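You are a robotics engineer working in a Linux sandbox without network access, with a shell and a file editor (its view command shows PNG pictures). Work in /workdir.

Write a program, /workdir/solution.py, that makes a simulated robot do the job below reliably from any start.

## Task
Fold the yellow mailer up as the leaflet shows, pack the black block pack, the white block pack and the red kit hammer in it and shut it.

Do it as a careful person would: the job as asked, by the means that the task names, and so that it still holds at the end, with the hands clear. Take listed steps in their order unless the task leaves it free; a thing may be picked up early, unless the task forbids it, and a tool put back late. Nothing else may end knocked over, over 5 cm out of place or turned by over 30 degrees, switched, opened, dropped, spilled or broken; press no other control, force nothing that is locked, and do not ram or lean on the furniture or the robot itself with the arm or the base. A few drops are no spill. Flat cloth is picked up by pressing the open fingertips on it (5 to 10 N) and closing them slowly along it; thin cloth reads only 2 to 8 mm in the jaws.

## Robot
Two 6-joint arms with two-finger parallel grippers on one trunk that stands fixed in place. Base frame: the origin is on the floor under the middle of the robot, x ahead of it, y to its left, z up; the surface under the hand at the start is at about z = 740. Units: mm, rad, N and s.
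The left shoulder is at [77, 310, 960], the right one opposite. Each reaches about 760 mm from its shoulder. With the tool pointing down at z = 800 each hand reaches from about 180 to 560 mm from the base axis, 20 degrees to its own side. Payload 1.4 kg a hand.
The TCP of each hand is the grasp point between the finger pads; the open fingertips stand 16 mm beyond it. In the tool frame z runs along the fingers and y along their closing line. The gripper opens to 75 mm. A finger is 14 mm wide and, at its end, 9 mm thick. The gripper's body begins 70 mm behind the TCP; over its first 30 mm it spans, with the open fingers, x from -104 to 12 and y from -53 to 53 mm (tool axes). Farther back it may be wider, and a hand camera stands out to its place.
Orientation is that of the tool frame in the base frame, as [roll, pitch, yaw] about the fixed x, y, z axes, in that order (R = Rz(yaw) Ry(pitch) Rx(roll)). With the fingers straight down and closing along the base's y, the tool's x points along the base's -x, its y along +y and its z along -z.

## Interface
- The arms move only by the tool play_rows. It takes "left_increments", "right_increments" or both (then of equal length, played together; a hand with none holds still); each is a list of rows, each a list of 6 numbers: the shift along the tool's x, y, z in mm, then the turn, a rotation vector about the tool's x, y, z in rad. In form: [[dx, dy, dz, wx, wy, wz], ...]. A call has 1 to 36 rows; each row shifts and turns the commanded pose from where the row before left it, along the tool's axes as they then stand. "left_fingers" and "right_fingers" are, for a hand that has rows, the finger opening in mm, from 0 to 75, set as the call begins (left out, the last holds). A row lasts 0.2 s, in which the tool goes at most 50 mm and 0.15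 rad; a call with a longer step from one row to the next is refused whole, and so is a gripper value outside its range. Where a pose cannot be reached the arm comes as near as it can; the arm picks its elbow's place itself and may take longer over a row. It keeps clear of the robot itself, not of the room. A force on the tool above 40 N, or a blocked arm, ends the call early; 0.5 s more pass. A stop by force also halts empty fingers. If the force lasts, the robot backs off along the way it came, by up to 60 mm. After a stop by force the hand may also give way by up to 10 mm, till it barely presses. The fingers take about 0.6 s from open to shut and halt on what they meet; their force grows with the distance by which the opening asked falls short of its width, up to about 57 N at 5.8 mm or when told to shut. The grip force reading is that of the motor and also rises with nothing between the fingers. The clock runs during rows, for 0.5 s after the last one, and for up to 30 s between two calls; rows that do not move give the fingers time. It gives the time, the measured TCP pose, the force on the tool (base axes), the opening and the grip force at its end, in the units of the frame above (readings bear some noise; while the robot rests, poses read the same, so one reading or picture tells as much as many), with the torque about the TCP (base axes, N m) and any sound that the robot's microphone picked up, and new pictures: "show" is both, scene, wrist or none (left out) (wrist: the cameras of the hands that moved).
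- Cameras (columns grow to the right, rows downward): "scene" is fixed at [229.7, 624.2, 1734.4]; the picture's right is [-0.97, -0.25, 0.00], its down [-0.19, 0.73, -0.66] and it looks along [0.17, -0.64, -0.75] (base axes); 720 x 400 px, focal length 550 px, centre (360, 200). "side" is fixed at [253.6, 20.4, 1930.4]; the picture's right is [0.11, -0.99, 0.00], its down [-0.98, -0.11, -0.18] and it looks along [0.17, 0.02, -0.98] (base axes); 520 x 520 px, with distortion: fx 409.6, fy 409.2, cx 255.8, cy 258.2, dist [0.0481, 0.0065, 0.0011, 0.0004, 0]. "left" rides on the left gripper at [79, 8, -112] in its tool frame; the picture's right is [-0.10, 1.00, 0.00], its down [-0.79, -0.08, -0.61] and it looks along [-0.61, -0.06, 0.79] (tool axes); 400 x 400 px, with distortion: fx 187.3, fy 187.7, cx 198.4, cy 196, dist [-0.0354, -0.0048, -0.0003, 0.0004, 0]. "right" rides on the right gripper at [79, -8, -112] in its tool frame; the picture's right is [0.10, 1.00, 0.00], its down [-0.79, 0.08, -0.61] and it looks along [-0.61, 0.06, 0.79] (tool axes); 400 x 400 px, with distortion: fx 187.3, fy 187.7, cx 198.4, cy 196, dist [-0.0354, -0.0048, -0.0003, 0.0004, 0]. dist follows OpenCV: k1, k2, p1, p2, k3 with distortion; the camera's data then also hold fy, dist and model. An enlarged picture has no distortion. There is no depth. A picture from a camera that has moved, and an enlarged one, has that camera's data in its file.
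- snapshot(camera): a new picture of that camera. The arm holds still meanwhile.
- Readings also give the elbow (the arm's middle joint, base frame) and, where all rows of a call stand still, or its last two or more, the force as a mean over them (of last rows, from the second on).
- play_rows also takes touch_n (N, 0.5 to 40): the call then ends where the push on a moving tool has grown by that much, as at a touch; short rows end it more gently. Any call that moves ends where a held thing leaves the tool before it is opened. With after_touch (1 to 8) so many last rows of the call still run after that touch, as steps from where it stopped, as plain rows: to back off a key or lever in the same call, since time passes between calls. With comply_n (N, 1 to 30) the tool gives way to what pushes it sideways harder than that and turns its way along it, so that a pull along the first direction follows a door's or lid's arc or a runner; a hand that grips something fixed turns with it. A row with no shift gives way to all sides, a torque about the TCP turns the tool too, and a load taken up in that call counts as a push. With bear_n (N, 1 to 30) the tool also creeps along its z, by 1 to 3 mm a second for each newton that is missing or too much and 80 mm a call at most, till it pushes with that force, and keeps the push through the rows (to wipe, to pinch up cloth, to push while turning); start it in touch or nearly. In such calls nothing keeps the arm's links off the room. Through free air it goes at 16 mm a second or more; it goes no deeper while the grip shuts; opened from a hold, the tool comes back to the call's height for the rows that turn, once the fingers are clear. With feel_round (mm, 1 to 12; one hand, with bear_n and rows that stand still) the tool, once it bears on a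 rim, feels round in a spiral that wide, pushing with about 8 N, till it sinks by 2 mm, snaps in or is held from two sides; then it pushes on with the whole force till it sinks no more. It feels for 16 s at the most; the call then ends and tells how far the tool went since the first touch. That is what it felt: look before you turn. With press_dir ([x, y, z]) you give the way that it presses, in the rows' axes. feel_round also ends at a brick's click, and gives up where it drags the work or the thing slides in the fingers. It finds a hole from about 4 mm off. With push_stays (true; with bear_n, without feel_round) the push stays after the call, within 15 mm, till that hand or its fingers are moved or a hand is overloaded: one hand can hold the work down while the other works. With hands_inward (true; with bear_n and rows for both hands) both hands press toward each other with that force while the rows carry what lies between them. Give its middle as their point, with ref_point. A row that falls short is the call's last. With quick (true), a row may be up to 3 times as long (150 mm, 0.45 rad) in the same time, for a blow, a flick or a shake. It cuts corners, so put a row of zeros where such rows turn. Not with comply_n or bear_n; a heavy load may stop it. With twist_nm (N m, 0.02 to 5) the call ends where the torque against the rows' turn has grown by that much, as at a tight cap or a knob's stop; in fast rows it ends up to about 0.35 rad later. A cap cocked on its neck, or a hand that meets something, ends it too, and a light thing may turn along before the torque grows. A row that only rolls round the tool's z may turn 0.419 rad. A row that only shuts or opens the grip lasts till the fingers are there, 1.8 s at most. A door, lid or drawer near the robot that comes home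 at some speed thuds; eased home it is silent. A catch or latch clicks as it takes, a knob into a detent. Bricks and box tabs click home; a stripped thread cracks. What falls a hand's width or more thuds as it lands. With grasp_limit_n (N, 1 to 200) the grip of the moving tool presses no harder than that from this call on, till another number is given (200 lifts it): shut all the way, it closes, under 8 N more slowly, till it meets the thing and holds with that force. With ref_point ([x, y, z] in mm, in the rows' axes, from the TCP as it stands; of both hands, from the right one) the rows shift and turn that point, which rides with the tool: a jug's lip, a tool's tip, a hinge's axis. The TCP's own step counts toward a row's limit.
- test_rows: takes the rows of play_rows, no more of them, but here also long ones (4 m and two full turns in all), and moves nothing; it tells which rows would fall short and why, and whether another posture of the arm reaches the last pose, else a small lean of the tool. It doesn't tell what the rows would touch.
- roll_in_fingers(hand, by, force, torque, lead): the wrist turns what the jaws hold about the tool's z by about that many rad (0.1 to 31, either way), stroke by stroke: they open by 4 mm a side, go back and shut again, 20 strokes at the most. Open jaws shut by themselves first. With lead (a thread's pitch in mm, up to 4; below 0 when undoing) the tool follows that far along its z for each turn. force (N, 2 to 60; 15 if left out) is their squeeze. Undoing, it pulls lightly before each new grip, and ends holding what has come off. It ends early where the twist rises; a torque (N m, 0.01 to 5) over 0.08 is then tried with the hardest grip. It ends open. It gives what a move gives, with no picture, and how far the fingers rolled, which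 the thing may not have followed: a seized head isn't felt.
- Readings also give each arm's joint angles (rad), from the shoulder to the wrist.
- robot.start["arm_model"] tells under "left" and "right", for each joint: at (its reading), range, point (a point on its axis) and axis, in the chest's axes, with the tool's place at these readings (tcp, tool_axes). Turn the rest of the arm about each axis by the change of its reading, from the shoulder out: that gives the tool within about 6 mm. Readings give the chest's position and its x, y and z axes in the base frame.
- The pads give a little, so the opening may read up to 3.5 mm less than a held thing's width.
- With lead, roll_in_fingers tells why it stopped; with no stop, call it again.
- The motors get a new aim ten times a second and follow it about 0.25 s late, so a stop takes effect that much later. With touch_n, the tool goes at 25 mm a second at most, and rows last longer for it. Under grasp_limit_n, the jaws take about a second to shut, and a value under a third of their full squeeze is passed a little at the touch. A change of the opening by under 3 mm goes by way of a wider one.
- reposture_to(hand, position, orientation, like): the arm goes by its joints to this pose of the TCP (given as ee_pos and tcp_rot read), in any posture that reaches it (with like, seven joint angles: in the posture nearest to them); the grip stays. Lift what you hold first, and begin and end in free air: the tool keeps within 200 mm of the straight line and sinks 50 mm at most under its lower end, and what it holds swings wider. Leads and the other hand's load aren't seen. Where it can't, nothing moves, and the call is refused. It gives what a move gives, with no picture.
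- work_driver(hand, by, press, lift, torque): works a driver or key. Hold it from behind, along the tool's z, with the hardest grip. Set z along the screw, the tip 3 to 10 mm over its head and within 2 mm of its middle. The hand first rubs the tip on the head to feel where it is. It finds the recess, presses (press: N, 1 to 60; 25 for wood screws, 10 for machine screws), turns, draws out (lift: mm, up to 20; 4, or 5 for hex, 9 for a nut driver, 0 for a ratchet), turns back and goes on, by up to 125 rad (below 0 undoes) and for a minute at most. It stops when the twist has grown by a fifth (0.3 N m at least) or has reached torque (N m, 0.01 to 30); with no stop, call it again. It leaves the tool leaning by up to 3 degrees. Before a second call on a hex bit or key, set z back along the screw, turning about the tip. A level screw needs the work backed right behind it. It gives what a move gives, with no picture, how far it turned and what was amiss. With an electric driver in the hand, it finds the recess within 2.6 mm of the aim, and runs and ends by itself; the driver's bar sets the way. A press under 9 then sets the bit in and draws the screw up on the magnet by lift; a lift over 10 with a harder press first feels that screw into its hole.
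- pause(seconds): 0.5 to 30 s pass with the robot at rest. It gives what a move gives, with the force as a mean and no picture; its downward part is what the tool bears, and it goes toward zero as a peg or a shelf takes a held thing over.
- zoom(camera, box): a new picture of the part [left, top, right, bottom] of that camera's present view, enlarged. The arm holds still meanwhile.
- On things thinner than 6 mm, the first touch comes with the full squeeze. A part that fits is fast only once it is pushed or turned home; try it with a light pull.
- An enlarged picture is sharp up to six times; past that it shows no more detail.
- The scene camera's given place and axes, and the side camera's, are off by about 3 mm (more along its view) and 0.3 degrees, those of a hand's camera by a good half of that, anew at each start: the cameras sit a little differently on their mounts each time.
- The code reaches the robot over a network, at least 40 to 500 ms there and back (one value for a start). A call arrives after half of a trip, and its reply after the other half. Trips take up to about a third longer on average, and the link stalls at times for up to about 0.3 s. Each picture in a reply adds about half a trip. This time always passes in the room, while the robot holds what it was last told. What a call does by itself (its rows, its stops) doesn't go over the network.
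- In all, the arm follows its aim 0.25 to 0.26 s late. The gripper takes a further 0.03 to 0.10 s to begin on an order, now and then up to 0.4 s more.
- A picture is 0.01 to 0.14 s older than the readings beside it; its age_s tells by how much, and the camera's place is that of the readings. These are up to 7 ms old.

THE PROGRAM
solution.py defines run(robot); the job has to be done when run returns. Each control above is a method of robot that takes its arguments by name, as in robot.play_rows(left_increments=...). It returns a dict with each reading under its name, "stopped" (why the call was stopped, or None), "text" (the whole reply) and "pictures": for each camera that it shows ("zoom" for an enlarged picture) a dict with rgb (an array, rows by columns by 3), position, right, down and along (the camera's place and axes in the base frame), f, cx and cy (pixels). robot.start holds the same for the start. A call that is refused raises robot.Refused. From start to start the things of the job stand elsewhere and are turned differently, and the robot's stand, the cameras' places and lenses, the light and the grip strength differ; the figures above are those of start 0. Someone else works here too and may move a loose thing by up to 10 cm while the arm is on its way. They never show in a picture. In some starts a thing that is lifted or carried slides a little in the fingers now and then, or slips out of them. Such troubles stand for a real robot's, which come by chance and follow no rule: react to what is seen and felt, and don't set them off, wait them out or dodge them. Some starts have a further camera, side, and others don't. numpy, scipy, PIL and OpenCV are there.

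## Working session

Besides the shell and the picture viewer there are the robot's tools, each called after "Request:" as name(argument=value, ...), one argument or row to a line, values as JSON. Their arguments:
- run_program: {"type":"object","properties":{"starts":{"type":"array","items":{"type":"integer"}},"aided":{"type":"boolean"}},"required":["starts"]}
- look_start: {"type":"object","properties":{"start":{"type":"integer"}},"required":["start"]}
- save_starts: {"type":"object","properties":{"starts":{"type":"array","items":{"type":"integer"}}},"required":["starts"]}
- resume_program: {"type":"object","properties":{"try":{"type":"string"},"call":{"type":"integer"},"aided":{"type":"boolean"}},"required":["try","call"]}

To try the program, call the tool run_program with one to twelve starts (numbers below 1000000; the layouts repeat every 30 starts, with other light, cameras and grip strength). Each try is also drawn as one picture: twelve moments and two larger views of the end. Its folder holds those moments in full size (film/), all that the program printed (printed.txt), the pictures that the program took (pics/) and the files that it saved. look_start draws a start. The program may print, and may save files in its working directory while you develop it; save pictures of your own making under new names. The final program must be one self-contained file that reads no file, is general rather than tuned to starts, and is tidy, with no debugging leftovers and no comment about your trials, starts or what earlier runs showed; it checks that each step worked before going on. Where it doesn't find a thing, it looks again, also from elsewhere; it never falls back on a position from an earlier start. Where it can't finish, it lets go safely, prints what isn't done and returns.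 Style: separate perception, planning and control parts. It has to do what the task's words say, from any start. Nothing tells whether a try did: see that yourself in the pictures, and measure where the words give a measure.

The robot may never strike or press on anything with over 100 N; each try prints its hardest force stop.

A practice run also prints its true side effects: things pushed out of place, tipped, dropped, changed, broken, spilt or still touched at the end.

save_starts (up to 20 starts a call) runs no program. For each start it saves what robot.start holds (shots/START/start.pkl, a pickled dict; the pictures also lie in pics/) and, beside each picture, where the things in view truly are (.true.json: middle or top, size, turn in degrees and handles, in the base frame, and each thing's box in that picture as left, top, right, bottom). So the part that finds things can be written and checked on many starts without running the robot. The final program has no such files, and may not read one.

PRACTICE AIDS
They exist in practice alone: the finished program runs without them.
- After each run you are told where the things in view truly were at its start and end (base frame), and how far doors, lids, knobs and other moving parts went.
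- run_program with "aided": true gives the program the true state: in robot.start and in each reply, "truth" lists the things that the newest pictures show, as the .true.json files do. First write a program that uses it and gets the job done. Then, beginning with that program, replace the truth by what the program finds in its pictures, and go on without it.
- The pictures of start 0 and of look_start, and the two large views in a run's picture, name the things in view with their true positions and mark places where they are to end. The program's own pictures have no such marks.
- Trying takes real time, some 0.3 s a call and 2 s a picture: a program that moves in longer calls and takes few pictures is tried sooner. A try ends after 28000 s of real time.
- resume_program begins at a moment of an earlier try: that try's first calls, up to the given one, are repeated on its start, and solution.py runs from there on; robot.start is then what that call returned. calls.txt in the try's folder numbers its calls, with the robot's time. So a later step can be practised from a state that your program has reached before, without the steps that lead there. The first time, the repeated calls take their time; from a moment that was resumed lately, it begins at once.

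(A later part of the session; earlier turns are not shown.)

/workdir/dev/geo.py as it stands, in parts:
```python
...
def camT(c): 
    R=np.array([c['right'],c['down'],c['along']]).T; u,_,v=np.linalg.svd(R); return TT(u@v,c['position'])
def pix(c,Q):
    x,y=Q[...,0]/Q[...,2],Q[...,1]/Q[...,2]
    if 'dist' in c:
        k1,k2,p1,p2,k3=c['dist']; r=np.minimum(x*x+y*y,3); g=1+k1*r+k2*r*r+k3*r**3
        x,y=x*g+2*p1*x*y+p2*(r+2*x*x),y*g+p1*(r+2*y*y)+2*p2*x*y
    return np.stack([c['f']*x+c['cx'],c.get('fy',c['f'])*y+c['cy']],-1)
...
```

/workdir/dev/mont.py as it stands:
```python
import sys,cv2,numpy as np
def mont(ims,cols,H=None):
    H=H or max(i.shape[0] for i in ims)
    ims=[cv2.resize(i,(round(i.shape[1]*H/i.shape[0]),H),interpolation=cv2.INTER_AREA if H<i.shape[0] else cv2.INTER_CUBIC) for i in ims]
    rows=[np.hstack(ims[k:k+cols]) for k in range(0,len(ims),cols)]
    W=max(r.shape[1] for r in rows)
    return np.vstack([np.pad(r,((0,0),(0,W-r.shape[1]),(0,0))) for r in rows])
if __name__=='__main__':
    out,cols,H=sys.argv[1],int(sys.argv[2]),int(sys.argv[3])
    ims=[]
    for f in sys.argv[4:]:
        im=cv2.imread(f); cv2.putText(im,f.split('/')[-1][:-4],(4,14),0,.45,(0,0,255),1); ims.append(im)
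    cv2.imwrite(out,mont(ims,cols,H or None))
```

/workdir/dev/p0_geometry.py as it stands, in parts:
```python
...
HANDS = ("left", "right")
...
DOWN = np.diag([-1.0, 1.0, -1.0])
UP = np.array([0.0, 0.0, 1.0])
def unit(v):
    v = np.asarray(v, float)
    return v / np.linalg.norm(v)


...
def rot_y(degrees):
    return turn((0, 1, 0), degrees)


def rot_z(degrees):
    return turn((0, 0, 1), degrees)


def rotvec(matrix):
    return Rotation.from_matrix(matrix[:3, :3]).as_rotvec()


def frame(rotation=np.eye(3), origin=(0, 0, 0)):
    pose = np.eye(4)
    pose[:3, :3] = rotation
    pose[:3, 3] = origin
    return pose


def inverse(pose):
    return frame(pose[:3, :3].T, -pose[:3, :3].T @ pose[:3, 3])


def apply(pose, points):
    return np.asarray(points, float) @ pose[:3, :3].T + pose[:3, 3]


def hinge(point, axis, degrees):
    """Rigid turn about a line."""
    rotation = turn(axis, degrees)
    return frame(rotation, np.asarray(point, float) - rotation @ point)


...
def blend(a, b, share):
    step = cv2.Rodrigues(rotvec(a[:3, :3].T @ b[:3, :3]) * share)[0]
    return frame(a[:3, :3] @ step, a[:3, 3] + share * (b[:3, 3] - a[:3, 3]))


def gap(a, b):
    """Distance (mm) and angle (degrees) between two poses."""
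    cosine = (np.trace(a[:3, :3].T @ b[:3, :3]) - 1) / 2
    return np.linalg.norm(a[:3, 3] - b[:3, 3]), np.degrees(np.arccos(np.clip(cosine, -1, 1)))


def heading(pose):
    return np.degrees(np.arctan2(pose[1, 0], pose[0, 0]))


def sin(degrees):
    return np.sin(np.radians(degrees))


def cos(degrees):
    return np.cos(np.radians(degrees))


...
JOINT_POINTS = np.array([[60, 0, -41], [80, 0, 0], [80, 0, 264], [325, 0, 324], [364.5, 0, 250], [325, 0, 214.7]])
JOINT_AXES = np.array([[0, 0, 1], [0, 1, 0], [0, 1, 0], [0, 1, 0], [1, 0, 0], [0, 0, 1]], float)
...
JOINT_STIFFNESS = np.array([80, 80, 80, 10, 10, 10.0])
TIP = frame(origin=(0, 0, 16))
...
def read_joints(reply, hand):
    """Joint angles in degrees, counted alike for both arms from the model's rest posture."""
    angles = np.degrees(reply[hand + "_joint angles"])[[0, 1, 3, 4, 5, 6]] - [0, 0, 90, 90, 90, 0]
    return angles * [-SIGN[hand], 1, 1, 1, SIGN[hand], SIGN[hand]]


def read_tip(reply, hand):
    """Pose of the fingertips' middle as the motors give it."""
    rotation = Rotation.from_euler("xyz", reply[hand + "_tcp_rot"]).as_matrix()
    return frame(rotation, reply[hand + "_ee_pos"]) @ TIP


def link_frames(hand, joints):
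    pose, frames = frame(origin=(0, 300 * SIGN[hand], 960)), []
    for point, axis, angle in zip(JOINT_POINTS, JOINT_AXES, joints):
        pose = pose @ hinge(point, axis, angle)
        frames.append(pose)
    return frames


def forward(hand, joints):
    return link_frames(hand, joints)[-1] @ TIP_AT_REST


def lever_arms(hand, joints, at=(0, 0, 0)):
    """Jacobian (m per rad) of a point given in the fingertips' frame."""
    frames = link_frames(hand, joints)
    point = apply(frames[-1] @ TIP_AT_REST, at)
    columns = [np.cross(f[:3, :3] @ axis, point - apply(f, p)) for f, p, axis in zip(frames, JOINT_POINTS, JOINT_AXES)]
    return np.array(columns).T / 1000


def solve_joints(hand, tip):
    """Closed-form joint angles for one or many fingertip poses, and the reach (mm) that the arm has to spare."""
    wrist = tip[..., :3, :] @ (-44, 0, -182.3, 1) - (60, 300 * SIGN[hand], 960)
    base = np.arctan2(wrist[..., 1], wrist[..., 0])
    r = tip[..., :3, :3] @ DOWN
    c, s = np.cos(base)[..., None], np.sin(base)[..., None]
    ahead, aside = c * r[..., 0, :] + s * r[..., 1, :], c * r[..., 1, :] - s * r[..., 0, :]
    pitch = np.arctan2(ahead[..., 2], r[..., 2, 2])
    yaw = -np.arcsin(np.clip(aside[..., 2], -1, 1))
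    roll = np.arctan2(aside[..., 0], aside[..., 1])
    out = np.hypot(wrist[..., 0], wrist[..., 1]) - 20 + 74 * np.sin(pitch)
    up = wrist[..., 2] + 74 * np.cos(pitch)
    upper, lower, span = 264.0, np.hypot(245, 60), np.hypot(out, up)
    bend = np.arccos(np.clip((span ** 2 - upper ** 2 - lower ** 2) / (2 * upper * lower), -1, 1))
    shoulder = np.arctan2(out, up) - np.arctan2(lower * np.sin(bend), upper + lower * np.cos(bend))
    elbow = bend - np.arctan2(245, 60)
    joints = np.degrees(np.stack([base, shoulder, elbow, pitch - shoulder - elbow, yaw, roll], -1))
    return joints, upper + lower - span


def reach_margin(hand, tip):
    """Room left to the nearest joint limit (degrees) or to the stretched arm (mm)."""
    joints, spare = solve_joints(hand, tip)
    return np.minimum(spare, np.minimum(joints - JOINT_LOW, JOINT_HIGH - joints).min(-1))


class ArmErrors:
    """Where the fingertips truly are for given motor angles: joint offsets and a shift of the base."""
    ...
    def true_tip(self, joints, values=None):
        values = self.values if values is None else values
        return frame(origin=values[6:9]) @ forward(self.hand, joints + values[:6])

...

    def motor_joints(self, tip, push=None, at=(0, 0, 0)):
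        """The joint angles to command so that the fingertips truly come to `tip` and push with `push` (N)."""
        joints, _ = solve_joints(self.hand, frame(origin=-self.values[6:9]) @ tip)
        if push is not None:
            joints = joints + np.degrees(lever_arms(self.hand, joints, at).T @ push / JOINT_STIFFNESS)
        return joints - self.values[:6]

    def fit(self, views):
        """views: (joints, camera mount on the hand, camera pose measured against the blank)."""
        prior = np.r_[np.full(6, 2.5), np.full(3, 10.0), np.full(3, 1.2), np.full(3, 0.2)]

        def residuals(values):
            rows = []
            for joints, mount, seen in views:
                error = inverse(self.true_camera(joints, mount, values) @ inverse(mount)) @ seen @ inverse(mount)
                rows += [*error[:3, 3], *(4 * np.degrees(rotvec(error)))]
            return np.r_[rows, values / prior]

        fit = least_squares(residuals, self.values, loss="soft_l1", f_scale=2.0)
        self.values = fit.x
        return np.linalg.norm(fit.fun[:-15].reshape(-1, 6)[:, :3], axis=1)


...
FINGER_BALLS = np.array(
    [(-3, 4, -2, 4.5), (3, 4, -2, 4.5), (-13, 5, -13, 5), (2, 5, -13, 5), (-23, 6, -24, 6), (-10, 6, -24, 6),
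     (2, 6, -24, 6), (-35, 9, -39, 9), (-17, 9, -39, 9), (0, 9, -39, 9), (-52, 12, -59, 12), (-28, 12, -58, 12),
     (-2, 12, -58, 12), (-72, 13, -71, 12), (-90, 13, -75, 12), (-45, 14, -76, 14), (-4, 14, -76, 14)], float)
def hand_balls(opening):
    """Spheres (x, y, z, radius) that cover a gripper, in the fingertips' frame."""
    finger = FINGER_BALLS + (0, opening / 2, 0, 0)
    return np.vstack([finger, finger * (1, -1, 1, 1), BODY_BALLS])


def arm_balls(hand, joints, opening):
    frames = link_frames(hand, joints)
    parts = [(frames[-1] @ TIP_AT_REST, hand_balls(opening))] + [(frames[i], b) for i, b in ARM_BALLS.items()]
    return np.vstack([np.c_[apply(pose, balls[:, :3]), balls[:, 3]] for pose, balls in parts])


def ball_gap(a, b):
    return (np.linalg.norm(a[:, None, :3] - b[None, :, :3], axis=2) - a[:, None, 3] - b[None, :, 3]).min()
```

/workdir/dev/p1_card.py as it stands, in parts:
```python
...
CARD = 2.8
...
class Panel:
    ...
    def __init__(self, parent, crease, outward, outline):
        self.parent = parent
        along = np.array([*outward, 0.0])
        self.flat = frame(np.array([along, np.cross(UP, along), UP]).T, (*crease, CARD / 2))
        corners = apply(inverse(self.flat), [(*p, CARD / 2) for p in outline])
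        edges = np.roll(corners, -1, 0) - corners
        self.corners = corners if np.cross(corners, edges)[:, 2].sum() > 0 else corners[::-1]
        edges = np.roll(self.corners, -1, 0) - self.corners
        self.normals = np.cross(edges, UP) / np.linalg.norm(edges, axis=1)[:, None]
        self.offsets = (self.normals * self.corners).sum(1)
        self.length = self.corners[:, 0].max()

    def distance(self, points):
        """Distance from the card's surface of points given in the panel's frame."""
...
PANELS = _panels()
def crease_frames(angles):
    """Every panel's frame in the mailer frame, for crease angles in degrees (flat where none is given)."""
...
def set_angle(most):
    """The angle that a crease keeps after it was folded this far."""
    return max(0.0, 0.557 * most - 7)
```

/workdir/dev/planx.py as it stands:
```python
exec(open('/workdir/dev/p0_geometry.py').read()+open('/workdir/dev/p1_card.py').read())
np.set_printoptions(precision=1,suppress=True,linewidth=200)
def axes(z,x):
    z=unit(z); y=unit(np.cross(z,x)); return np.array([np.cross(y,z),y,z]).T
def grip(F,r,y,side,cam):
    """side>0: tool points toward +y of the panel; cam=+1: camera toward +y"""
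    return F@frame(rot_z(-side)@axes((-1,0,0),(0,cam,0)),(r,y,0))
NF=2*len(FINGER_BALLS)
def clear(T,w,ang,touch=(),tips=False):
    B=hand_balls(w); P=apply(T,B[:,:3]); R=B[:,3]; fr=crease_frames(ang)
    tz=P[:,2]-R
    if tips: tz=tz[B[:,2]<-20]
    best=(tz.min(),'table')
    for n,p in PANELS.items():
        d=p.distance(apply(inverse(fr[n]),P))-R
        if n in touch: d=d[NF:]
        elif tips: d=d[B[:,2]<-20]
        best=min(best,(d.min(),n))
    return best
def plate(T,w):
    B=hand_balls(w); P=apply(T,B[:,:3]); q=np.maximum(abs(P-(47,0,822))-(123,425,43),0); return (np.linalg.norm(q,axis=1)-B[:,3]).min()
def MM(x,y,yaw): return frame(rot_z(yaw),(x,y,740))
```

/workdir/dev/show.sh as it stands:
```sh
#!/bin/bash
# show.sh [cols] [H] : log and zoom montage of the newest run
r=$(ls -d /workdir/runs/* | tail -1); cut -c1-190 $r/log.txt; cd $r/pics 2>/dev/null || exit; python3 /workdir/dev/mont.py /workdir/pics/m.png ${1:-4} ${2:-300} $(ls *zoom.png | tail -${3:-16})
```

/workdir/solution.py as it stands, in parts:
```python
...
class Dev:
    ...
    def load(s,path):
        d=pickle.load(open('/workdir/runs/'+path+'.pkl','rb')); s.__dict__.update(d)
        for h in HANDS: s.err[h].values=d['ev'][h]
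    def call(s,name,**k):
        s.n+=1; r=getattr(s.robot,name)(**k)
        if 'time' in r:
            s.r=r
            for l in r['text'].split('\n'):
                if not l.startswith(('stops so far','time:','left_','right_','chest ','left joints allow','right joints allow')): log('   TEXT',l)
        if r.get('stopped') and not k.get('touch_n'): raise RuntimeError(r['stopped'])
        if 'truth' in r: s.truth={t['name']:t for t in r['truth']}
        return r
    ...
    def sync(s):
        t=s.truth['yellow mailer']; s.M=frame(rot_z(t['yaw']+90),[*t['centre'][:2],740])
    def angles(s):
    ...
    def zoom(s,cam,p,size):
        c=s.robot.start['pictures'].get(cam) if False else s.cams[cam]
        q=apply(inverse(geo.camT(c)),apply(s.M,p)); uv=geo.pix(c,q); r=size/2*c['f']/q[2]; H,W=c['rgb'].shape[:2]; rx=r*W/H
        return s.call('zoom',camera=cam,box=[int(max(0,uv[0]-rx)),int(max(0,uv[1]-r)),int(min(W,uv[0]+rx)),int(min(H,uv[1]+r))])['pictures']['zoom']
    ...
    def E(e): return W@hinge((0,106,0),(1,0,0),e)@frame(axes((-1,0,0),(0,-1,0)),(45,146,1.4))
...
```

```bash
cd /workdir; cat > /tmp/b.py <<'E'
exec(open('/workdir/dev/planx.py').read())
prof=[(30,35),(45,25),(60,15),(75,8),(90,0),(105,-5),(120,-10),(135,-15),(150,-20),(163,-28),(174,-35)]
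for h,s in(('left',1),('right',-1)):
  ear=h+' back ear'
  for side,cam in[(45,1),(38,1),(28,-1)]:
    print(h,side,cam)
    for yaw in ((0,15,25,35,45) if s>0 else (-5,-15,-25,-35,-45)):
      row=[]
      for x,y in[(320,-130),(320,-200),(320,-270),(370,-130),(370,-200),(370,-270),(420,-130),(420,-200),(420,-270)]:
        best=(-99,0,0)
        for e0 in(45,60,75,90):
          P=[(0,e0),(15,(e0+35)/2)]+prof
          T=np.array([MM(x,y,yaw)@grip(crease_frames({'back':t,ear:e})[ear],42,-s*45,s*side,-s*cam) for t,e in P])
          m=reach_margin(h,T); best=max(best,(m.min(),e0,P[m.argmin()][0]))
        row.append('%4d(%2d,%3d)'%best)
      print('  %3d'%yaw,''.join(row))
E
python3 /tmp/b.py
```

```text
left 45 1
    0  -44(45, 15) -54(45, 30) -70(45,  0) -66(45,  0) -88(45,  0) -99( 0,  0) -99( 0,  0) -99( 0,  0) -99( 0,  0)
   15  -58(90, 30) -57(90, 60) -56(75, 60) -61(75, 30) -58(75, 45) -61(60, 60) -58(60, 30) -61(45, 45) -58(45, 60)
   25  -61(90, 60) -61(90, 75) -54(90, 75) -57(90, 60) -57(90, 75) -59(75, 75) -58(75, 45) -59(75, 60) -60(60, 75)
   35  -55(90, 90) -60(90, 90) -56(90,105) -61(90, 75) -57(90, 90) -61(90, 90) -58(90, 75) -56(90, 75) -58(75, 90)
   45  -59(90,105) -60(90,120) -60(90,120) -58(90, 90) -61(90,105) -58(90,105) -59(90, 90) -57(90, 90) -59(90,105)
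left 38 1
    0  -51(45, 15) -61(75, 30) -60(45, 45) -49(45,  0) -59(45, 15) -80(45,  0) -84(45,  0) -99( 0,  0) -99( 0,  0)
   15  -59(90, 45) -60(90, 60) -58(75, 75) -59(90, 45) -58(75, 60) -56(60, 60) -57(75, 30) -55(60, 45) -60(60, 60)
   25  -55(90, 60) -58(90, 75) -55(90, 90) -60(90, 60) -60(90, 75) -57(75, 75) -59(90, 60) -56(75, 75) -60(75, 75)
   35  -55(90, 90) -60(90, 90) -56(90, 90) -58(90, 75) -57(90, 90) -61(90, 90) -61(90, 75) -54(90, 75) -58(75, 90)
   45  -61(90,105) -57(90,105) -57(90,120) -58(90, 90) -58(90,105) -61(90,105) -59(90, 90) -58(90, 90) -57(90,105)
left 28 -1
    0  -20(45,  0) -40(45,  0) -67(45,  0) -69(45,  0) -88(45,  0) -99( 0,  0) -99( 0,  0) -99( 0,  0) -99( 0,  0)
   15    9(75,150)  21(60,150)  32(45,174)  18(45,150)  17(45,  0)  -4(45,  0) -20(45,  0) -32(45,  0) -51(45,  0)
   25    9(75,150)  25(75,150)  36(60,120)  14(75,150)  27(60,150)  38(45,174)  21(45,150)  30(45,174)  20(45,  0)
   35   10(90,105)  23(75, 90)  35(75, 90)  17(75,120)  30(75,105)  38(60, 90)  23(75,150)  34(60,120)  43(45,105)
   45    8(90, 75)  21(90, 60)  30(60,  0)  15(90, 90)  28(75, 75)  35(60,  0)  23(75, 90)  33(75, 90)  39(60,  0)
right 45 1
   -5  -26(45,  0) -32(60,  0) -40(60,  0) -38(60,  0) -39(60,  0) -43(75,  0) -71(75,  0) -76(90,  0) -84(90,  0)
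  -15  -25(45,  0) -21(45,  0) -30(60,  0) -27(45,  0) -38(60,  0) -39(60,  0) -39(45,  0) -51(60,  0) -66(90,  0)
  -25  -49(60,174) -22(45,  0) -23(45,  0) -30(45,  0) -24(45,  0) -39(60,  0) -31(45,  0) -39(45,  0) -43(60,  0)
  -35  -99( 0,  0) -24(45,  0) -20(45,  0) -62(90,174) -27(45,  0) -22(45,  0) -36(45,  0) -30(45,  0) -39(45,  0)
  -45  -99( 0,  0) -99( 0,  0) -22(45,  0) -99( 0,  0) -77(90,174) -25(45,  0) -43(45, 15) -35(45,174) -29(45,  0)
right 38 1
   -5  -23(45,  0) -23(45,  0) -27(60,  0) -36(45,  0) -34(60,  0) -36(60,  0) -47(60,  0) -52(75,  0) -58(90,  0)
  -15  -27(45,  0) -21(45,  0) -25(45,  0) -29(45,  0) -26(45,  0) -35(60,  0) -34(45,  0) -36(45,  0) -49(75,  0)
  -25  -31(45,  0) -24(45,  0) -18(45,  0) -33(45,  0) -26(45,  0) -26(45,  0) -35(45,  0) -29(45,  0) -37(45,  0)
  -35  -99( 0,  0) -27(45,  0) -21(45,  0) -39(45,  0) -30(45,  0) -24(45,  0) -42(45,  0) -33(45,  0) -27(45,  0)
  -45  -99( 0,  0) -31(45,174) -24(45,  0) -99( 0,  0) -37(45,174) -28(45,  0) -48(90, 30) -39(45,  0) -32(45,  0)
right 28 -1
   -5  -61(90,174) -58(90,135) -61(90,120) -50(90,174) -56(90,135) -55(90,120) -80(75,  0) -85(90,  0) -92(90,  0)
  -15  -43(90,163) -58(90,135) -56(90,120) -32(90,174) -61(90,174) -61(90,135) -42(60,  0) -57(75,  0) -75(90,  0)
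  -25  -64(90,174) -61(90,150) -57(90,135) -18(90,174) -45(90,174) -60(90,150) -11(60,174) -32(75,174) -54(90,174)
  -35  -99( 0,  0) -58(90,163) -60(90,135) -67(90,174) -25(90,174) -56(90,174) -22(90,174) -15(75,174) -37(90,174)
  -45  -99( 0,  0) -99( 0,  0) -55(90,135) -99( 0,  0) -99( 0,  0) -38(90,163) -34(90,163) -39(90,174) -19(90,174)
```

```bash
cd /workdir
python3 - <<'E'
s=open('dev/p0_geometry.py').read()
a=s.index('def lever_arms'); b=s.index('def solve_joints')
s=s[:a]+'''def joint_torques(hand, joints, load):
    """What each motor bears (N m) for a load: force (N) and its moment about the base's origin (N mm)."""
    frames = link_frames(hand, joints)
    return np.array([f[:3, :3] @ axis @ (load[3:] - np.cross(apply(f, point), load[:3]))
                     for f, point, axis in zip(frames, JOINT_POINTS, JOINT_AXES)]) / 1000


'''+s[b:]
a=s.index('    def motor_joints'); b=s.index('    def fit(')
s=s[:a]+'''    def motor_joints(self, tip, load):
        """The joint angles to command so that the soft arm truly comes to `tip` and there puts on `load`."""
        joints, _ = solve_joints(self.hand, frame(origin=-self.values[6:9]) @ tip)
        if load.any():
            joints = joints + np.degrees(joint_torques(self.hand, joints, load) / JOINT_STIFFNESS)
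        return joints - self.values[:6]

'''+s[b:]
s=s.replace('''def heading(pose):''','''def wrench(force=(0, 0, 0), point=(0, 0, 0), moment=(0, 0, 0)):
    """A force (N) at a point and a moment (N mm), as force and moment about the origin."""
    return np.r_[force, np.cross(point, force) + moment].astype(float)


def move_wrench(pose, load):
    return wrench(pose[:3, :3] @ load[:3], pose[:3, 3], pose[:3, :3] @ load[3:])


def pointing(z, x):
    """The rotation whose z axis is `z` and whose x axis is nearest to `x`."""
    z = unit(z)
    y = unit(np.cross(z, x))
    return np.array([np.cross(y, z), y, z]).T


def heading(pose):''')
open('dev/p0_geometry.py','w').write(s)
s=open('dev/p1_card.py').read()
s=s.replace('''        self.length = self.corners[:, 0].max()
''','''        self.length = self.corners[:, 0].max()
        self.stiffness = 0.0274 * np.ptp(self.corners[abs(self.corners[:, 0]) < 1, 1]) if parent else 0
''')
s+='''

def crease_moment(name, angle, kept=0.0):
    """The moment (N mm) that holds a crease at this angle, if it has kept the angle `kept` so far."""
    elastic = max(12.6, 7 + 0.443 * abs(angle))
    return PANELS[name].stiffness * np.clip(angle - kept, -elastic, elastic)
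'''
open('dev/p1_card.py','w').write(s)
E
cat > dev/p2_room.py <<'E'


# ---------------------------------------------------------------- planning: room for the arms

NO_LOAD = np.zeros(6)
FINGER_COUNT = 2 * len(FINGER_BALLS)
PLATE_MIDDLE, PLATE_HALF = np.array([47, 0, 822]), np.array([123, 425, 43])


class Way:
    """A pose of the fingertips, the load that the hand puts on there, and the creases' angles then."""

    def __init__(self, pose, load=NO_LOAD, angles=None):
        self.pose, self.load, self.angles = pose, load, angles


class Step:
    """One stretch of a hand's work, in the mailer's frame.

    `fingers` is the opening asked for and `width` the one expected; `touch` names what the fingers may meet."""

    def __init__(self, name, ways, fingers=None, width=None, grip=None, pace=10, touch=(), rows=1):
        self.name, self.ways, self.fingers, self.grip = name, ways, fingers, grip
        self.width = fingers if width is None else width
        self.pace, self.touch, self.rows = pace, touch, rows


def card_gap(balls, angles, touch=()):
    """The least room (mm) between spheres in the mailer's frame and the card or the table, and what sets it."""
    fingers = np.arange(len(balls)) < FINGER_COUNT
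    gaps = {"table": balls[:, 2]}
    for name, pose in crease_frames(angles).items():
        gaps[name] = PANELS[name].distance((balls[:, :3] - pose[:3, 3]) @ pose[:3, :3])
    return min(((d - balls[:, 3])[~fingers if name in touch else slice(None)].min(), name) for name, d in gaps.items())


def plate_gap(balls):
    outside = np.maximum(abs(balls[:, :3] - PLATE_MIDDLE) - PLATE_HALF, 0)
    return (np.linalg.norm(outside, axis=1) - balls[:, 3]).min()


def moved_balls(pose, balls):
    return np.c_[apply(pose, balls[:, :3]), balls[:, 3]]
E
cat > dev/p3_moves.py <<'E'


# ---------------------------------------------------------------- planning: the moves that fold card

def pressing(force, point):
    return wrench((0, 0, -force), point)


def jaws(panel, reach, along, lean, side, camera):
    """Fingertips at `reach` from a crease and `along` it, lying in a plane that stands `lean` degrees off `panel`.

    The fingers point at the crease, slanted by `side` toward its +y; `camera` is the sign of the camera's y."""
    return panel @ frame(rot_y(-lean), (reach, along, 0)) @ frame(rot_z(-side) @ pointing((-1, 0, 0), (0, camera, 0)))


def shifted(pose, shift):
    return frame(origin=shift) @ pose


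def backed(pose, distance):
    return pose @ frame(origin=(0, 0, -distance))


def span(angles, name, along, side, camera, lean, press=14, length=None, play=5):
    """Lift a flap off the table: one fingertip pins the card behind the crease, the other takes the flap's edge."""
    crease = crease_frames(angles)[name]
    outward = crease[:3, 0]
    edge = (length or PANELS[name].length) + play
    start = jaws(crease, edge - 37.5, along, 88, side, camera)
    heel = apply(crease, (edge - 84 + play / 2, along, 1.6))
    middle = start[:3, 3]
    touch = ("table", *PANELS)

    def turned(degrees):
        return hinge(heel, crease[:3, 1], -degrees) @ start

    up = dict(angles, **{name: lean})
    swing = [Way(turned(a), pressing(press, heel), dict(angles, **{name: a})) for a in np.linspace(4, lean, 12)]
    free = shifted(turned(lean), 5 * (UP - outward))
    return [
        Step("over", [Way(shifted(start, z * UP), angles=angles) for z in (60, 11)], 75, touch=touch),
        Step("press", [Way(start), Way(start, pressing(press, middle))], 75, pace=3, touch=touch),
        Step("close", [Way(start, pressing(press, middle))], 0, 70, grip=15, touch=touch, rows=9),
        Step("span", swing, None, 70, touch=touch),
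        Step("open", [Way(turned(lean), pressing(2, heel), up), Way(free)], 75, touch=touch),
        Step("away", [Way(shifted(turned(0.7 * lean), 60 * UP), angles=dict(angles, **{name: set_angle(lean)}))], 75,
             pace=20, touch=touch),
    ]


def seize(angles, name, to, depth, along, side, camera, grips=(20, 200), length=None, press=3):
    """Pinch a raised flap with jaws that stand at the angle `to`; as they shut, the flap rises to that angle."""
    crease = crease_frames(dict(angles, **{name: 0}))[name]
    length = length or PANELS[name].length
    rest = angles[name]
    touch = ("table", name, PANELS[name].parent)

    def width(angle):
        return depth * np.tan(np.radians(to - angle)) + CARD

    def pose(angle, offset):
        edge = crease @ frame(origin=(length * cos(angle), 0, length * sin(angle)))
        return jaws(edge @ frame(rot_y(-to), rot_y(-to) @ (0, 0, offset - CARD / 2)), -depth, along, 0, side, camera)

    opening = min(75, max(30, width(rest) + 14))
    start = pose(rest, opening / 2 - 5)
    load = pressing(press, apply(crease, (0, along, 0)))
    steps = [Step("over", [Way(backed(start, 60), angles=angles), Way(backed(start, 20))], opening, touch=touch),
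             Step("down", [Way(start)], opening, pace=5, touch=touch)]
    marks = np.linspace(rest, to, len(grips) + 1)
    for grip, low, high in zip(grips, marks, marks[1:]):
        ways = [Way(pose(a, width(a) / 2), load, dict(angles, **{name: a})) for a in np.linspace(low, high, 6)]
        steps.append(Step("squeeze", ways, 0, width(high), grip=grip, touch=touch))
    return steps


def swing(name, course, reach, along, side, camera, loads, touch=()):
    """Carry a pinched panel through a course of crease angles."""
    ways = [Way(jaws(crease_frames(angles)[name], reach, along, 0, side, camera), load, angles)
            for angles, load in zip(course, loads)]
    return Step("swing", ways, None, 3, touch=(name, *touch))


def let_go(way, name, opening=30, distance=55):
    return [Step("let go", [Way(way.pose, angles=way.angles)], opening, touch=(name,), rows=2),
            Step("away", [Way(backed(way.pose, distance))], opening, pace=15, touch=(name,))]


def course(angles, names, marks, stride=6):
    """Crease angles from mark to mark, in small strides."""
    marks = np.array(marks, float).reshape(len(marks), -1)
    rows = [marks[0]]
    for a, b in zip(marks, marks[1:]):
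        rows += list(np.linspace(a, b, int(np.ceil(abs(b - a).max() / stride)) + 1)[1:])
    return [dict(angles, **dict(zip(names, row))) for row in rows]


def holding(angles, kept, names):
    """The moments that hold these creases at their angles."""
    frames = crease_frames(angles)
    return wrench(moment=sum(-frames[n][:3, 1] * crease_moment(n, angles[n], kept.get(n, 0)) for n in names))
E
cat > dev/p4_arms.py <<'E'


# ---------------------------------------------------------------- control

class Trouble(Exception):
    """A step did not go as planned."""


class Arms:
    """Moves the fingertips along true poses in the base frame, allowing for the arms' errors and softness."""

    def __init__(self, robot):
        self.robot = robot
        self.reply = robot.start
        self.errors = {hand: ArmErrors(hand) for hand in HANDS}
        self.command = {hand: read_tip(self.reply, hand) for hand in HANDS}
        self.load = {hand: NO_LOAD for hand in HANDS}

    def call(self, control, **arguments):
        reply = getattr(self.robot, control)(**arguments)
        if "time" in reply:
            self.reply = reply
        return reply

    def joints(self, hand):
        return read_joints(self.reply, hand)

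    def tip(self, hand):
        return self.errors[hand].true_tip(self.joints(hand))

    def width(self, hand):
        return self.reply[hand + "_width"]

    def balls(self, hand):
        return arm_balls(hand, self.joints(hand) + self.errors[hand].values[:6], self.width(hand))

    def aim(self, hand):
        """The true pose that the hand is told to hold, less the lead that makes its load."""
        joints = solve_joints(hand, self.command[hand])[0]
        bend = np.zeros(6)
        for _ in range(3):
            bend = np.degrees(joint_torques(hand, joints - bend + self.errors[hand].values[:6], self.load[hand])
                              / JOINT_STIFFNESS)
        return self.errors[hand].true_tip(joints - bend)

    def rows(self, hand, ways, pace, least):
        """Commanded poses, one for each row, through ways given in the base frame."""
        pose, load, poses = self.aim(hand), self.load[hand], []
        for way in ways:
            distance, angle = gap(pose, way.pose)
            count = int(np.ceil(max(distance / pace, angle / 6.5, np.linalg.norm(way.load[:3] - load[:3]) / 2, 0.1)))
            for share in np.arange(1, count + 1) / count:
                joints = self.errors[hand].motor_joints(blend(pose, way.pose, share), load + share * (way.load - load))
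                poses.append(forward(hand, joints))
            pose, load = way.pose, way.load
        self.load[hand] = load
        return poses + poses[-1:] * (least - len(poses))

    def follow(self, paths, pace=10, least=1, **options):
        """Play ways for one hand or both; raises Trouble where the robot stops."""
        self.send({hand: self.rows(hand, ways, pace, least) for hand, ways in paths.items()}, **options)

    def send(self, poses, **options):
        count = max(map(len, poses.values()))
        for first in range(0, count, 36):
            increments = {}
            for hand, row_poses in poses.items():
                rows = increments[hand + "_increments"] = []
                for index in range(first, min(first + 36, count)):
                    pose = row_poses[min(index, len(row_poses) - 1)]
                    change = TIP @ inverse(self.command[hand]) @ pose @ inverse(TIP)
                    rows.append([float(x) for x in (*change[:3, 3], *rotvec(change))])
                    self.command[hand] = pose
            stopped = self.call("play_rows", **increments, **options)["stopped"]
            if stopped:
                for hand in poses:
                    self.command[hand], self.load[hand] = read_tip(self.reply, hand), NO_LOAD
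                raise Trouble(stopped)

    def play(self, hand, place, step):
        """Carry out a step that is planned in the frame `place`."""
        options = {}
        if step.fingers is not None:
            options[hand + "_fingers"] = float(step.fingers)
        if step.grip:
            options["grasp_limit_n"] = step.grip
        ways = [Way(place @ way.pose, move_wrench(place, way.load)) for way in step.ways]
        self.follow({hand: ways}, step.pace, step.rows, **options)

    def glide(self, hand, stations, opening=None):
        """Go through free air by the joints, past stations given as true poses."""
        joints, poses = solve_joints(hand, self.command[hand])[0], []
        for station in stations:
            target = self.errors[hand].motor_joints(station, NO_LOAD)
            fine = [forward(hand, q) for q in np.linspace(joints, target, 9)]
            strides = np.array([gap(a, b) for a, b in zip(fine, fine[1:])]).max(0) * 8
            count = int(np.ceil(max(strides[0] / 35, strides[1] / 7.5, 0.1)))
            poses += [forward(hand, q) for q in np.linspace(joints, target, count + 1)[1:]]
            joints = target
        self.load[hand] = NO_LOAD
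        self.send({hand: poses}, **({} if opening is None else {hand + "_fingers": float(opening)}))
E
cat > dev/x_dev.py <<'E'
# ---------------------------------------------------------------- dev harness
import pickle,sys,os
sys.path.insert(0,'/workdir/dev')
import geo
np.set_printoptions(precision=1,suppress=True,linewidth=200)
LOG=open('log.txt','w')
def log(*a): print(*a,file=LOG,flush=True)
def aim(az,tilt,roll=0): return rot_z(az)@rot_y(-tilt)@rot_z(roll)@DOWN
def MM(x,y,yaw): return frame(rot_z(yaw),(x,y,740))
def survey(h,M,steps,angles=None,other=None):
    """per step: reach, card gap, plate gap, arm gap"""
    out=[]
    for st in steps:
        r=c=p=g=999; cn=''
        for w in st.ways:
            angles=w.angles or angles or {}
            r=min(r,reach_margin(h,M@w.pose)); B=arm_balls(h,solve_joints(h,M@w.pose)[0],st.width)
            c,cn=min((c,cn),card_gap(moved_balls(inverse(M),B),angles,st.touch)); p=min(p,plate_gap(B[:len(hand_balls(0))]))
            if other is not None: g=min(g,ball_gap(B,other))
        out.append((st.name,r,c,cn,p,g))
    return out
def brief(o): return ' | '.join('%s r%d c%d%s p%d g%d'%(n,r,c,''.join(x[0] for x in cn.split()),p,g) for n,r,c,cn,p,g in o).replace(' g999','')
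def worst(o): return min(min(r,c,p-10,g-15) for n,r,c,cn,p,g in o)
class Dev(Arms):
    def __init__(s,robot):
        super().__init__(robot); s.n=0; s.angles={}; s.truth={t['name']:t for t in robot.start['truth']}
    def save(s,name):
        pickle.dump({k:v for k,v in s.__dict__.items() if k not in('robot','errors')}|{'ev':{h:s.errors[h].values for h in HANDS}},open(name+'.pkl','wb')); print('saved',name,'at call',s.n)
    def load_(s,path):
        d=pickle.load(open('/workdir/runs/'+path+'.pkl','rb'))
        if 'cmd' in d: d['command']=d['cmd']; d['reply']=d['r']
        s.__dict__.update(d)
        for h in HANDS: s.errors[h].values=d['ev'][h]
    def call(s,name,**k):
        s.n+=1; r=super().call(name,**k)
        if 'time' in r:
            for l in r['text'].split('\n'):
                if not l.startswith(('stops so far','time:','left_','right_','chest ','left joints allow','right joints allow')): log('   TEXT',l)
        if 'truth' in r: s.truth={t['name']:t for t in r['truth']}
        return r
    def sync(s):
        t=s.truth['yellow mailer']; s.M=MM(*t['centre'][:2],t['yaw']+90)
    def state(s):
        m=s.truth.get('yellow mailer')
        return (str([*m['centre'],m['yaw']+90,m['tilt']]).replace('.0','') if m else '')+' '+' '.join(''.join(w[0] for w in n.split()[2:])+'=%d'%t['now'] for n,t in s.truth.items() if 'now' in t and abs(t['now'])>=1.5)
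    def note(s,h,name):
        t=(inverse(s.M)@s.tip(h)); g=inverse(s.M)@s.aim(h); q=s.joints(h); tq=np.radians(solve_joints(h,s.command[h])[0]-q)*JOINT_STIFFNESS
        J=np.array([joint_torques(h,q,wrench(e,s.tip(h)[:3,3])) for e in s.M[:3,:3].T]).T; W=1/np.array([.5,.5,.5,.15,.15,.15]); f=np.linalg.lstsq(J*W[:,None],tq*W,rcond=None)[0]
        log(s.n,name,h[0],np.round(t[:3,3]).astype(int),'err',np.round(t[:3,3]-g[:3,3]).astype(int),'%.0fdeg'%gap(t,g)[1],'f',f,'w',s.width(h),'|',s.state())
    def other(s,h): return s.balls('left' if h=='right' else 'right')
    def do(s,h,steps,go=True,force=False):
        o=survey(h,s.M,steps,s.angles,s.other(h)); log('  plan',brief(o))
        if min(min(r,g-12,p) for n,r,c,cn,p,g in o)<0 and not force: raise RuntimeError('plan')
        if go: s.goto(h,s.M@steps[0].ways[0].pose,steps[0].fingers)
        for st in steps:
            s.play(h,s.M,st); s.note(h,st.name)
            for w in st.ways: s.angles=w.angles or s.angles
    def goto(s,h,T,opening=None):
        a=s.aim(h); best=None; oth=s.other(h)
        for st in [[T]]+[[shifted(a,z*UP),shifted(T,z2*UP),T] for z,z2 in((40,40),(0,80),(80,0),(100,100),(160,160))]+[[shifted(a,60*UP),PARK[h],shifted(T,60*UP),T]]:
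            q=[solve_joints(h,x)[0] for x in [a]+st]; m=min(reach_margin(h,x) for x in st)+20
            for qa,qb in zip(q,q[1:]):
                for qq in np.linspace(qa,qb,12):
                    B=arm_balls(h,qq,75 if opening is None else opening); m=min(m,card_gap(moved_balls(inverse(s.M),B),s.angles)[0],plate_gap(B[:len(hand_balls(0))])-10,ball_gap(B,oth)-15)
            if best is None or m>best[0]+3: best=(m,st)
            if m>15: break
        if best[0]<8: log('  TRANSIT',round(best[0]))
        s.glide(h,best[1],opening)
    def park(s,h): s.goto(h,PARK[h])
    def zoom(s,cam,p,size):
        c=s.cams[cam]; q=apply(inverse(geo.camT(c)),apply(s.M,p)); uv=geo.pix(c,q); r=size/2*c['f']/q[2]; H,W=c['rgb'].shape[:2]; rx=r*W/H
        return s.call('zoom',camera=cam,box=[int(max(0,uv[0]-rx)),int(max(0,uv[1]-r)),int(min(W,uv[0]+rx)),int(min(H,uv[1]+r))])['pictures']['zoom']
    def look(s,p=(0,0,50),size=420,cams=('scene','side')):
        for cam in cams: s.zoom(cam,p,size)
    def eye(s,h): s.call('zoom',camera=h,box=[0,0,400,400])
    def drag(s,h,to,u=45,f=8):
        G=frame(pointing((0,0,-1),(-1,0,0)),(u,0,3)); rel=inverse(s.M)@to
        st=[Step('over',[Way(shifted(G,60*UP)),Way(shifted(G,10*UP))],75,touch=('floor','table','back')),Step('press',[Way(G),Way(G,pressing(f,G[:3,3]))],75,pace=3,touch=('floor','table','back'))]
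        s.do(h,st); grasp=inverse(s.M)@s.tip(h); E=rel@G; d=E[:3,3]-G[:3,3]; push=d/max(np.linalg.norm(d),10)*.33*(f+1)
        s.play(h,s.M,Step('drag',[Way(blend(G,E,k),wrench(push-f*UP,blend(G,E,k)[:3,3])) for k in np.linspace(0,1,8)],pace=8)); s.note(h,'drag')
        T=inverse(s.M)@s.tip(h); s.play(h,s.M,Step('off',[Way(T,pressing(f/2,T[:3,3])),Way(T),Way(shifted(T,50*UP))],pace=10)); s.note(h,'off'); s.sync()
PARK={h:frame(aim(0,10),[330,-500 if h=='right' else 250,980]) for h in HANDS}
E
cat > dev/mk.sh <<'E'
#!/bin/bash
cd /workdir; cat dev/p[0-9]_*.py dev/x_dev.py - > solution.py
E
cat > dev/planx.py <<'E'
import glob,os
os.chdir('/tmp')
exec(''.join(open(f).read() for f in sorted(glob.glob('/workdir/dev/p[0-9]_*.py')))+open('/workdir/dev/x_dev.py').read())
E
cat >> dev/p3_moves.py <<'E'


def raise_back_wall(angles, side=27, reach=44, along=-46):
    """Swing the back wall far over by its left ear, so that it springs back to upright."""
    ear = "left back ear"
    over = course(angles, ("back", ear), [(0, 60), (30, 35), (60, 15), (90, 0), (120, -10), (150, -20), (172, -35)])
    back = course(angles, ("back", ear), [(172, -35), (150, -20), (120, -10), (88, 0)], 10)[1:]
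    corner = (66.5, 106, 0)

    def load(state, kept):
        return holding(state, {"back": kept, ear: 20}, ("back", ear)) + pressing(3 + state["back"] / 40, corner)

    return seize(angles, ear, 60, PANELS[ear].length - reach, along, side, -1) + [
        swing(ear, part, reach, along, side, -1, [load(state, kept) for state in part], ("left wing",))
        for part, kept in ((over[:6], 0), (over[6:16], 0), (over[16:26], 0), (over[26:], 0), (back, 88))]
E
cat > /tmp/b.py <<'E'
exec(open('/workdir/dev/planx.py').read())
M=MM(395,-250,28)
for cam in(1,-1):
  for side in(0,20,-20):
    print(cam,side,brief(survey('right',M,span({},'left back ear',-30,side,cam,58))))
    print('   front',brief(survey('right',M,span({},'front',-45,side,cam,42))))
print(brief(survey('left',M,raise_back_wall({'left back ear':25,'front':17}))))
E
python3 /tmp/b.py
```

```text
1 0 over r28 c77lbe p149 | press r38 c66lbe p148 | close r38 c66lbe p148 | span r5 c41b p152 | open r3 c41b p211 | away r16 c118b p205
   front over r21 c77f p9 | press r21 c66f p9 | close r21 c66f p12 | span r16 c56f p16 | open r14 c56f p74 | away r20 c125f p67
1 20 over r-15 c42lw p188 | press r-9 c31lw p187 | close r-9 c31lw p187 | span r-51 c25l p190 | open r-53 c25l p189 | away r-30 c87l p201
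   front over r25 c43lfe p1 | press r25 c32lfe p1 | close r25 c32lfe p3 | span r20 c30lo p6 | open r18 c30lo p44 | away r24 c93lo p31
1 -20 over r62 c73lo p112 | press r67 c62lo p112 | close r67 c62lo p112 | span r29 c39b p115 | open r29 c39b p160 | away r47 c115b p151
   front over r3 c73f p23 | press r3 c62f p23 | close r3 c62f p25 | span r4 c54f p32 | open r8 c54f p88 | away r13 c121f p78
-1 0 over r-57 c77lo p130 | press r-57 c66lo p130 | close r-57 c66lo p131 | span r-61 c41b p134 | open r-26 c41b p180 | away r-42 c118b p171
   front over r31 c77f p49 | press r30 c66f p47 | close r30 c66f p47 | span r14 c56f p56 | open r13 c56f p87 | away r19 c125f p77
-1 20 over r-57 c73lbe p157 | press r-57 c62lbe p157 | close r-57 c62lbe p158 | span r-60 c39b p161 | open r-18 c39b p218 | away r-32 c115b p211
   front over r24 c73f p28 | press r24 c62f p28 | close r24 c62f p28 | span r17 c54f p34 | open r15 c54f p86 | away r22 c121f p76
-1 -20 over r-57 c42lo p113 | press r-57 c31lo p113 | close r-57 c31lo p114 | span r-61 c21f p115 | open r-51 c21f p148 | away r-58 c90f p137
   front over r43 c42f p63 | press r43 c31f p63 | close r43 c31f p65 | span r10 c30f p69 | open r9 c30f p88 | away r14 c93f p78
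over r-5 c44lw p168 | down r0 c34l p164 | squeeze r0 c37lw p163 | squeeze r0 c41lw p167 | swing r-9 c32t p113 | swing r-60 c-11t p88 | swing r-47 c-13t p37 | swing r10 c19t p14 | swing r-54 c-12t p21
```

```bash
cd /workdir; sed -i 's/along, side, -1) + \[/along, side, 1) + [/; s/reach, along, side, -1, \[load/reach, along, side, 1, [load/' dev/p3_moves.py
dev/mk.sh <<'E'
def run(robot):
    d=Dev(robot); d.load_('005_start0/cal'); d.sync()
    d.drag('right',MM(395,-250,28))
    d.do('right',span({},'front',-45,0,-1,42)); 
    d.do('right',span(d.angles,'left back ear',-30,-15,1,58)); d.park('right'); d.sync(); d.save('spanned')
    d.do('left',raise_back_wall(d.angles)); d.look(); d.save('back')
E
cat > /tmp/b.py <<'E'
exec(open('/workdir/dev/planx.py').read())
M=MM(395,-250,28)
print(brief(survey('left',M,raise_back_wall({'left back ear':25,'front':17}))))
E
python3 /tmp/b.py
```

```text
over r37 c30t p192 | down r43 c15t p186 | squeeze r38 c14t p185 | squeeze r28 c28t p190 | swing r28 c19lw p106 | swing r39 c10lw p91 | swing r37 c10lw p18 | swing r39 c16lw p-6 | swing r37 c10lw p3
```

Request:
resume_program(
  try="005_start0",
  call=26,
  aided=true,
)

```text
start 0: the program crashed; ended at 74 s after 5 calls; force stops 0; side effects: none; picture: runs/032_start0/film.png
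truly, at the start (base frame, mm): yellow mailer middle [382.0, -214.0, 741.0], turned -98.0 degrees; black block pack middle [414.0, 159.0, 756.0], turned -121.0 degrees; yellow mailer inside top [386.0, -214.0, 743.0], turned -98.0 degrees; white block pack middle [490.0, 122.0, 756.0], turned -118.0 degrees; red kit hammer middle [605.0, 65.0, 756.0], turned -26.0 degrees; black two-by-six brick middle [374.0, 441.0, 746.0], turned -91.0 degrees; black two-by-six brick middle [324.0, 438.0, 746.0], turned 92.0 degrees; yellow two-by-two brick middle [423.0, 453.0, 746.0], turned 95.0 degrees; white base plate middle [380.0, 579.0, 742.0], turned -88.0 degrees; black two-by-four brick middle [426.0, 395.0, 746.0], turned 86.0 degrees; yellow mailer front wall middle [282.0, -200.0, 741.0], turned to 0.0 degrees (shut 90.0, open 0.0); black two-by-four brick middle [374.0, 364.0, 746.0], turned 88.0 degrees; black two-by-four brick middle [324.0, 362.0, 746.0], turned -90.0 degrees; yellow mailer left front ear middle [302.0, -66.0, 741.0], turned to -0.0 degrees (shut 90.0, open 0.0); yellow mailer left outer wall middle [403.0, -71.0, 741.0], turned to 0.0 degrees (shut 90.0, open 0.0); black two-by-four brick middle [420.0, 329.0, 746.0], turned -88.0 degrees
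truly, at the end (base frame, mm): yellow mailer middle [385.0, -217.0, 741.0], turned -97.0 degrees; black block pack middle [414.0, 159.0, 756.0], turned -121.0 degrees; yellow mailer inside top [389.0, -218.0, 743.0], turned -97.0 degrees; white block pack middle [490.0, 122.0, 756.0], turned -118.0 degrees; red kit hammer middle [605.0, 65.0, 756.0], turned -26.0 degrees; yellow mailer back wall middle [486.0, -230.0, 741.0], turned to -0.0 degrees (shut 90.0, open 0.0); yellow mailer right back ear middle [469.0, -363.0, 742.0], turned to 0.0 degrees (shut 90.0, open 0.0); yellow mailer lid middle [586.0, -242.0, 742.0], turned to 0.0 degrees (shut 90.0, open 0.0); yellow mailer left back ear middle [501.0, -95.0, 742.0], turned to 0.0 degrees (shut 90.0, open 0.0); yellow mailer right outer wall middle [368.0, -360.0, 742.0], turned to 0.0 degrees (shut 90.0, open 0.0); yellow mailer left outer wall middle [402.0, -74.0, 742.0], turned to 0.0 degrees (shut 90.0, open 0.0); yellow mailer front wall middle [284.0, -205.0, 742.0], turned to 0.0 degrees (shut 90.0, open 0.0); yellow mailer right lid wing middle [572.0, -365.0, 742.0], turned to 0.0 degrees (shut 90.0, open 0.0); yellow mailer left lid wing middle [602.0, -119.0, 742.0], turned to 0.0 degrees (shut 90.0, open 0.0); yellow mailer right wall top middle [363.0, -399.0, 742.0], turned to -0.0 degrees (shut 90.0, open 0.0); yellow mailer left wall top middle [407.0, -36.0, 742.0], turned to -0.0 degrees (shut 90.0, open 0.0)
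truly, parts that move: yellow mailer front wall turns from 90 (shut) to 0 (open) degrees: 0 at the start, 0 to 0 on the way, 0 at the end; yellow mailer left front ear turns from 90 (shut) to 0 (open) degrees: -0 at the start, -0 to -0 on the way, -0 at the end; yellow mailer left outer wall turns from 90 (shut) to 0 (open) degrees: 0 at the start, 0 to 0 on the way, 0 at the end; yellow mailer right inner wall turns from 90 (shut) to 0 (open) degrees: 0 at the start, 0 to 0 on the way, 0 at the end; yellow mailer right wall top turns from 90 (shut) to 0 (open) degrees: 0 at the start, 0 to 0 on the way, -0 at the end; yellow mailer right outer wall turns from 90 (shut) to 0 (open) degrees: 0 at the start, 0 to 0 on the way, 0 at the end; yellow mailer right front ear turns from 90 (shut) to 0 (open) degrees: -0 at the start, -0 to -0 on the way, -0 at the end; yellow mailer right back ear turns from 90 (shut) to 0 (open) degrees: 0 at the start, 0 to 0 on the way, 0 at the end
Traceback (most recent call last):
  File "solution.py", line 676, in run
    d.do('right',span({},'front',-45,0,-1,42));
    ~~~~^^^^^^^^^^^^^^^^^^^^^^^^^^^^^^^^^^^^^^
  File "solution.py", line 643, in do
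    if min(min(r,g-12,p) for n,r,c,cn,p,g in o)<0 and not force: raise RuntimeError('plan')
                                                                 ^^^^^^^^^^^^^^^^^^^^^^^^^^
RuntimeError: plan
```

```bash
cd /workdir; dev/show.sh 2 400 2>/dev/null
```

```text
  plan over r36 c61rbe p151 g328 | press r46 c59l p150 g330
28 over r [46  0 17] err [1 0 4] 0deg f [-0.   0.1 -2.1] w 75.1 | [382, -214, 741, -8, 0] 
29 press r [45 -1  3] err [ 0 -1  0] 0deg f [-0.1  0.1 -7.9] w 75.0 | [382, -214, 741, -8, 0] 
30 drag r [65 -5  3] err [11  2  0] 2deg f [ 1.3 -1.9 -7.6] w 75.1 | [385, -217, 741, -7, 0] 
31 off r [63 -5 49] err [-2  1 -4] 1deg f [ 0.1 -0.1  1.7] w 75.1 | [385, -217, 741, -7, 0] 
  plan over r-3 c77f p40 g209 | press r-3 c66f p40 g226 | close r-3 c66f p42 g226 | span r-1 c56f p48 g224 | open r12 c56f p91 g242 | away r7 c125f p80 g215
```

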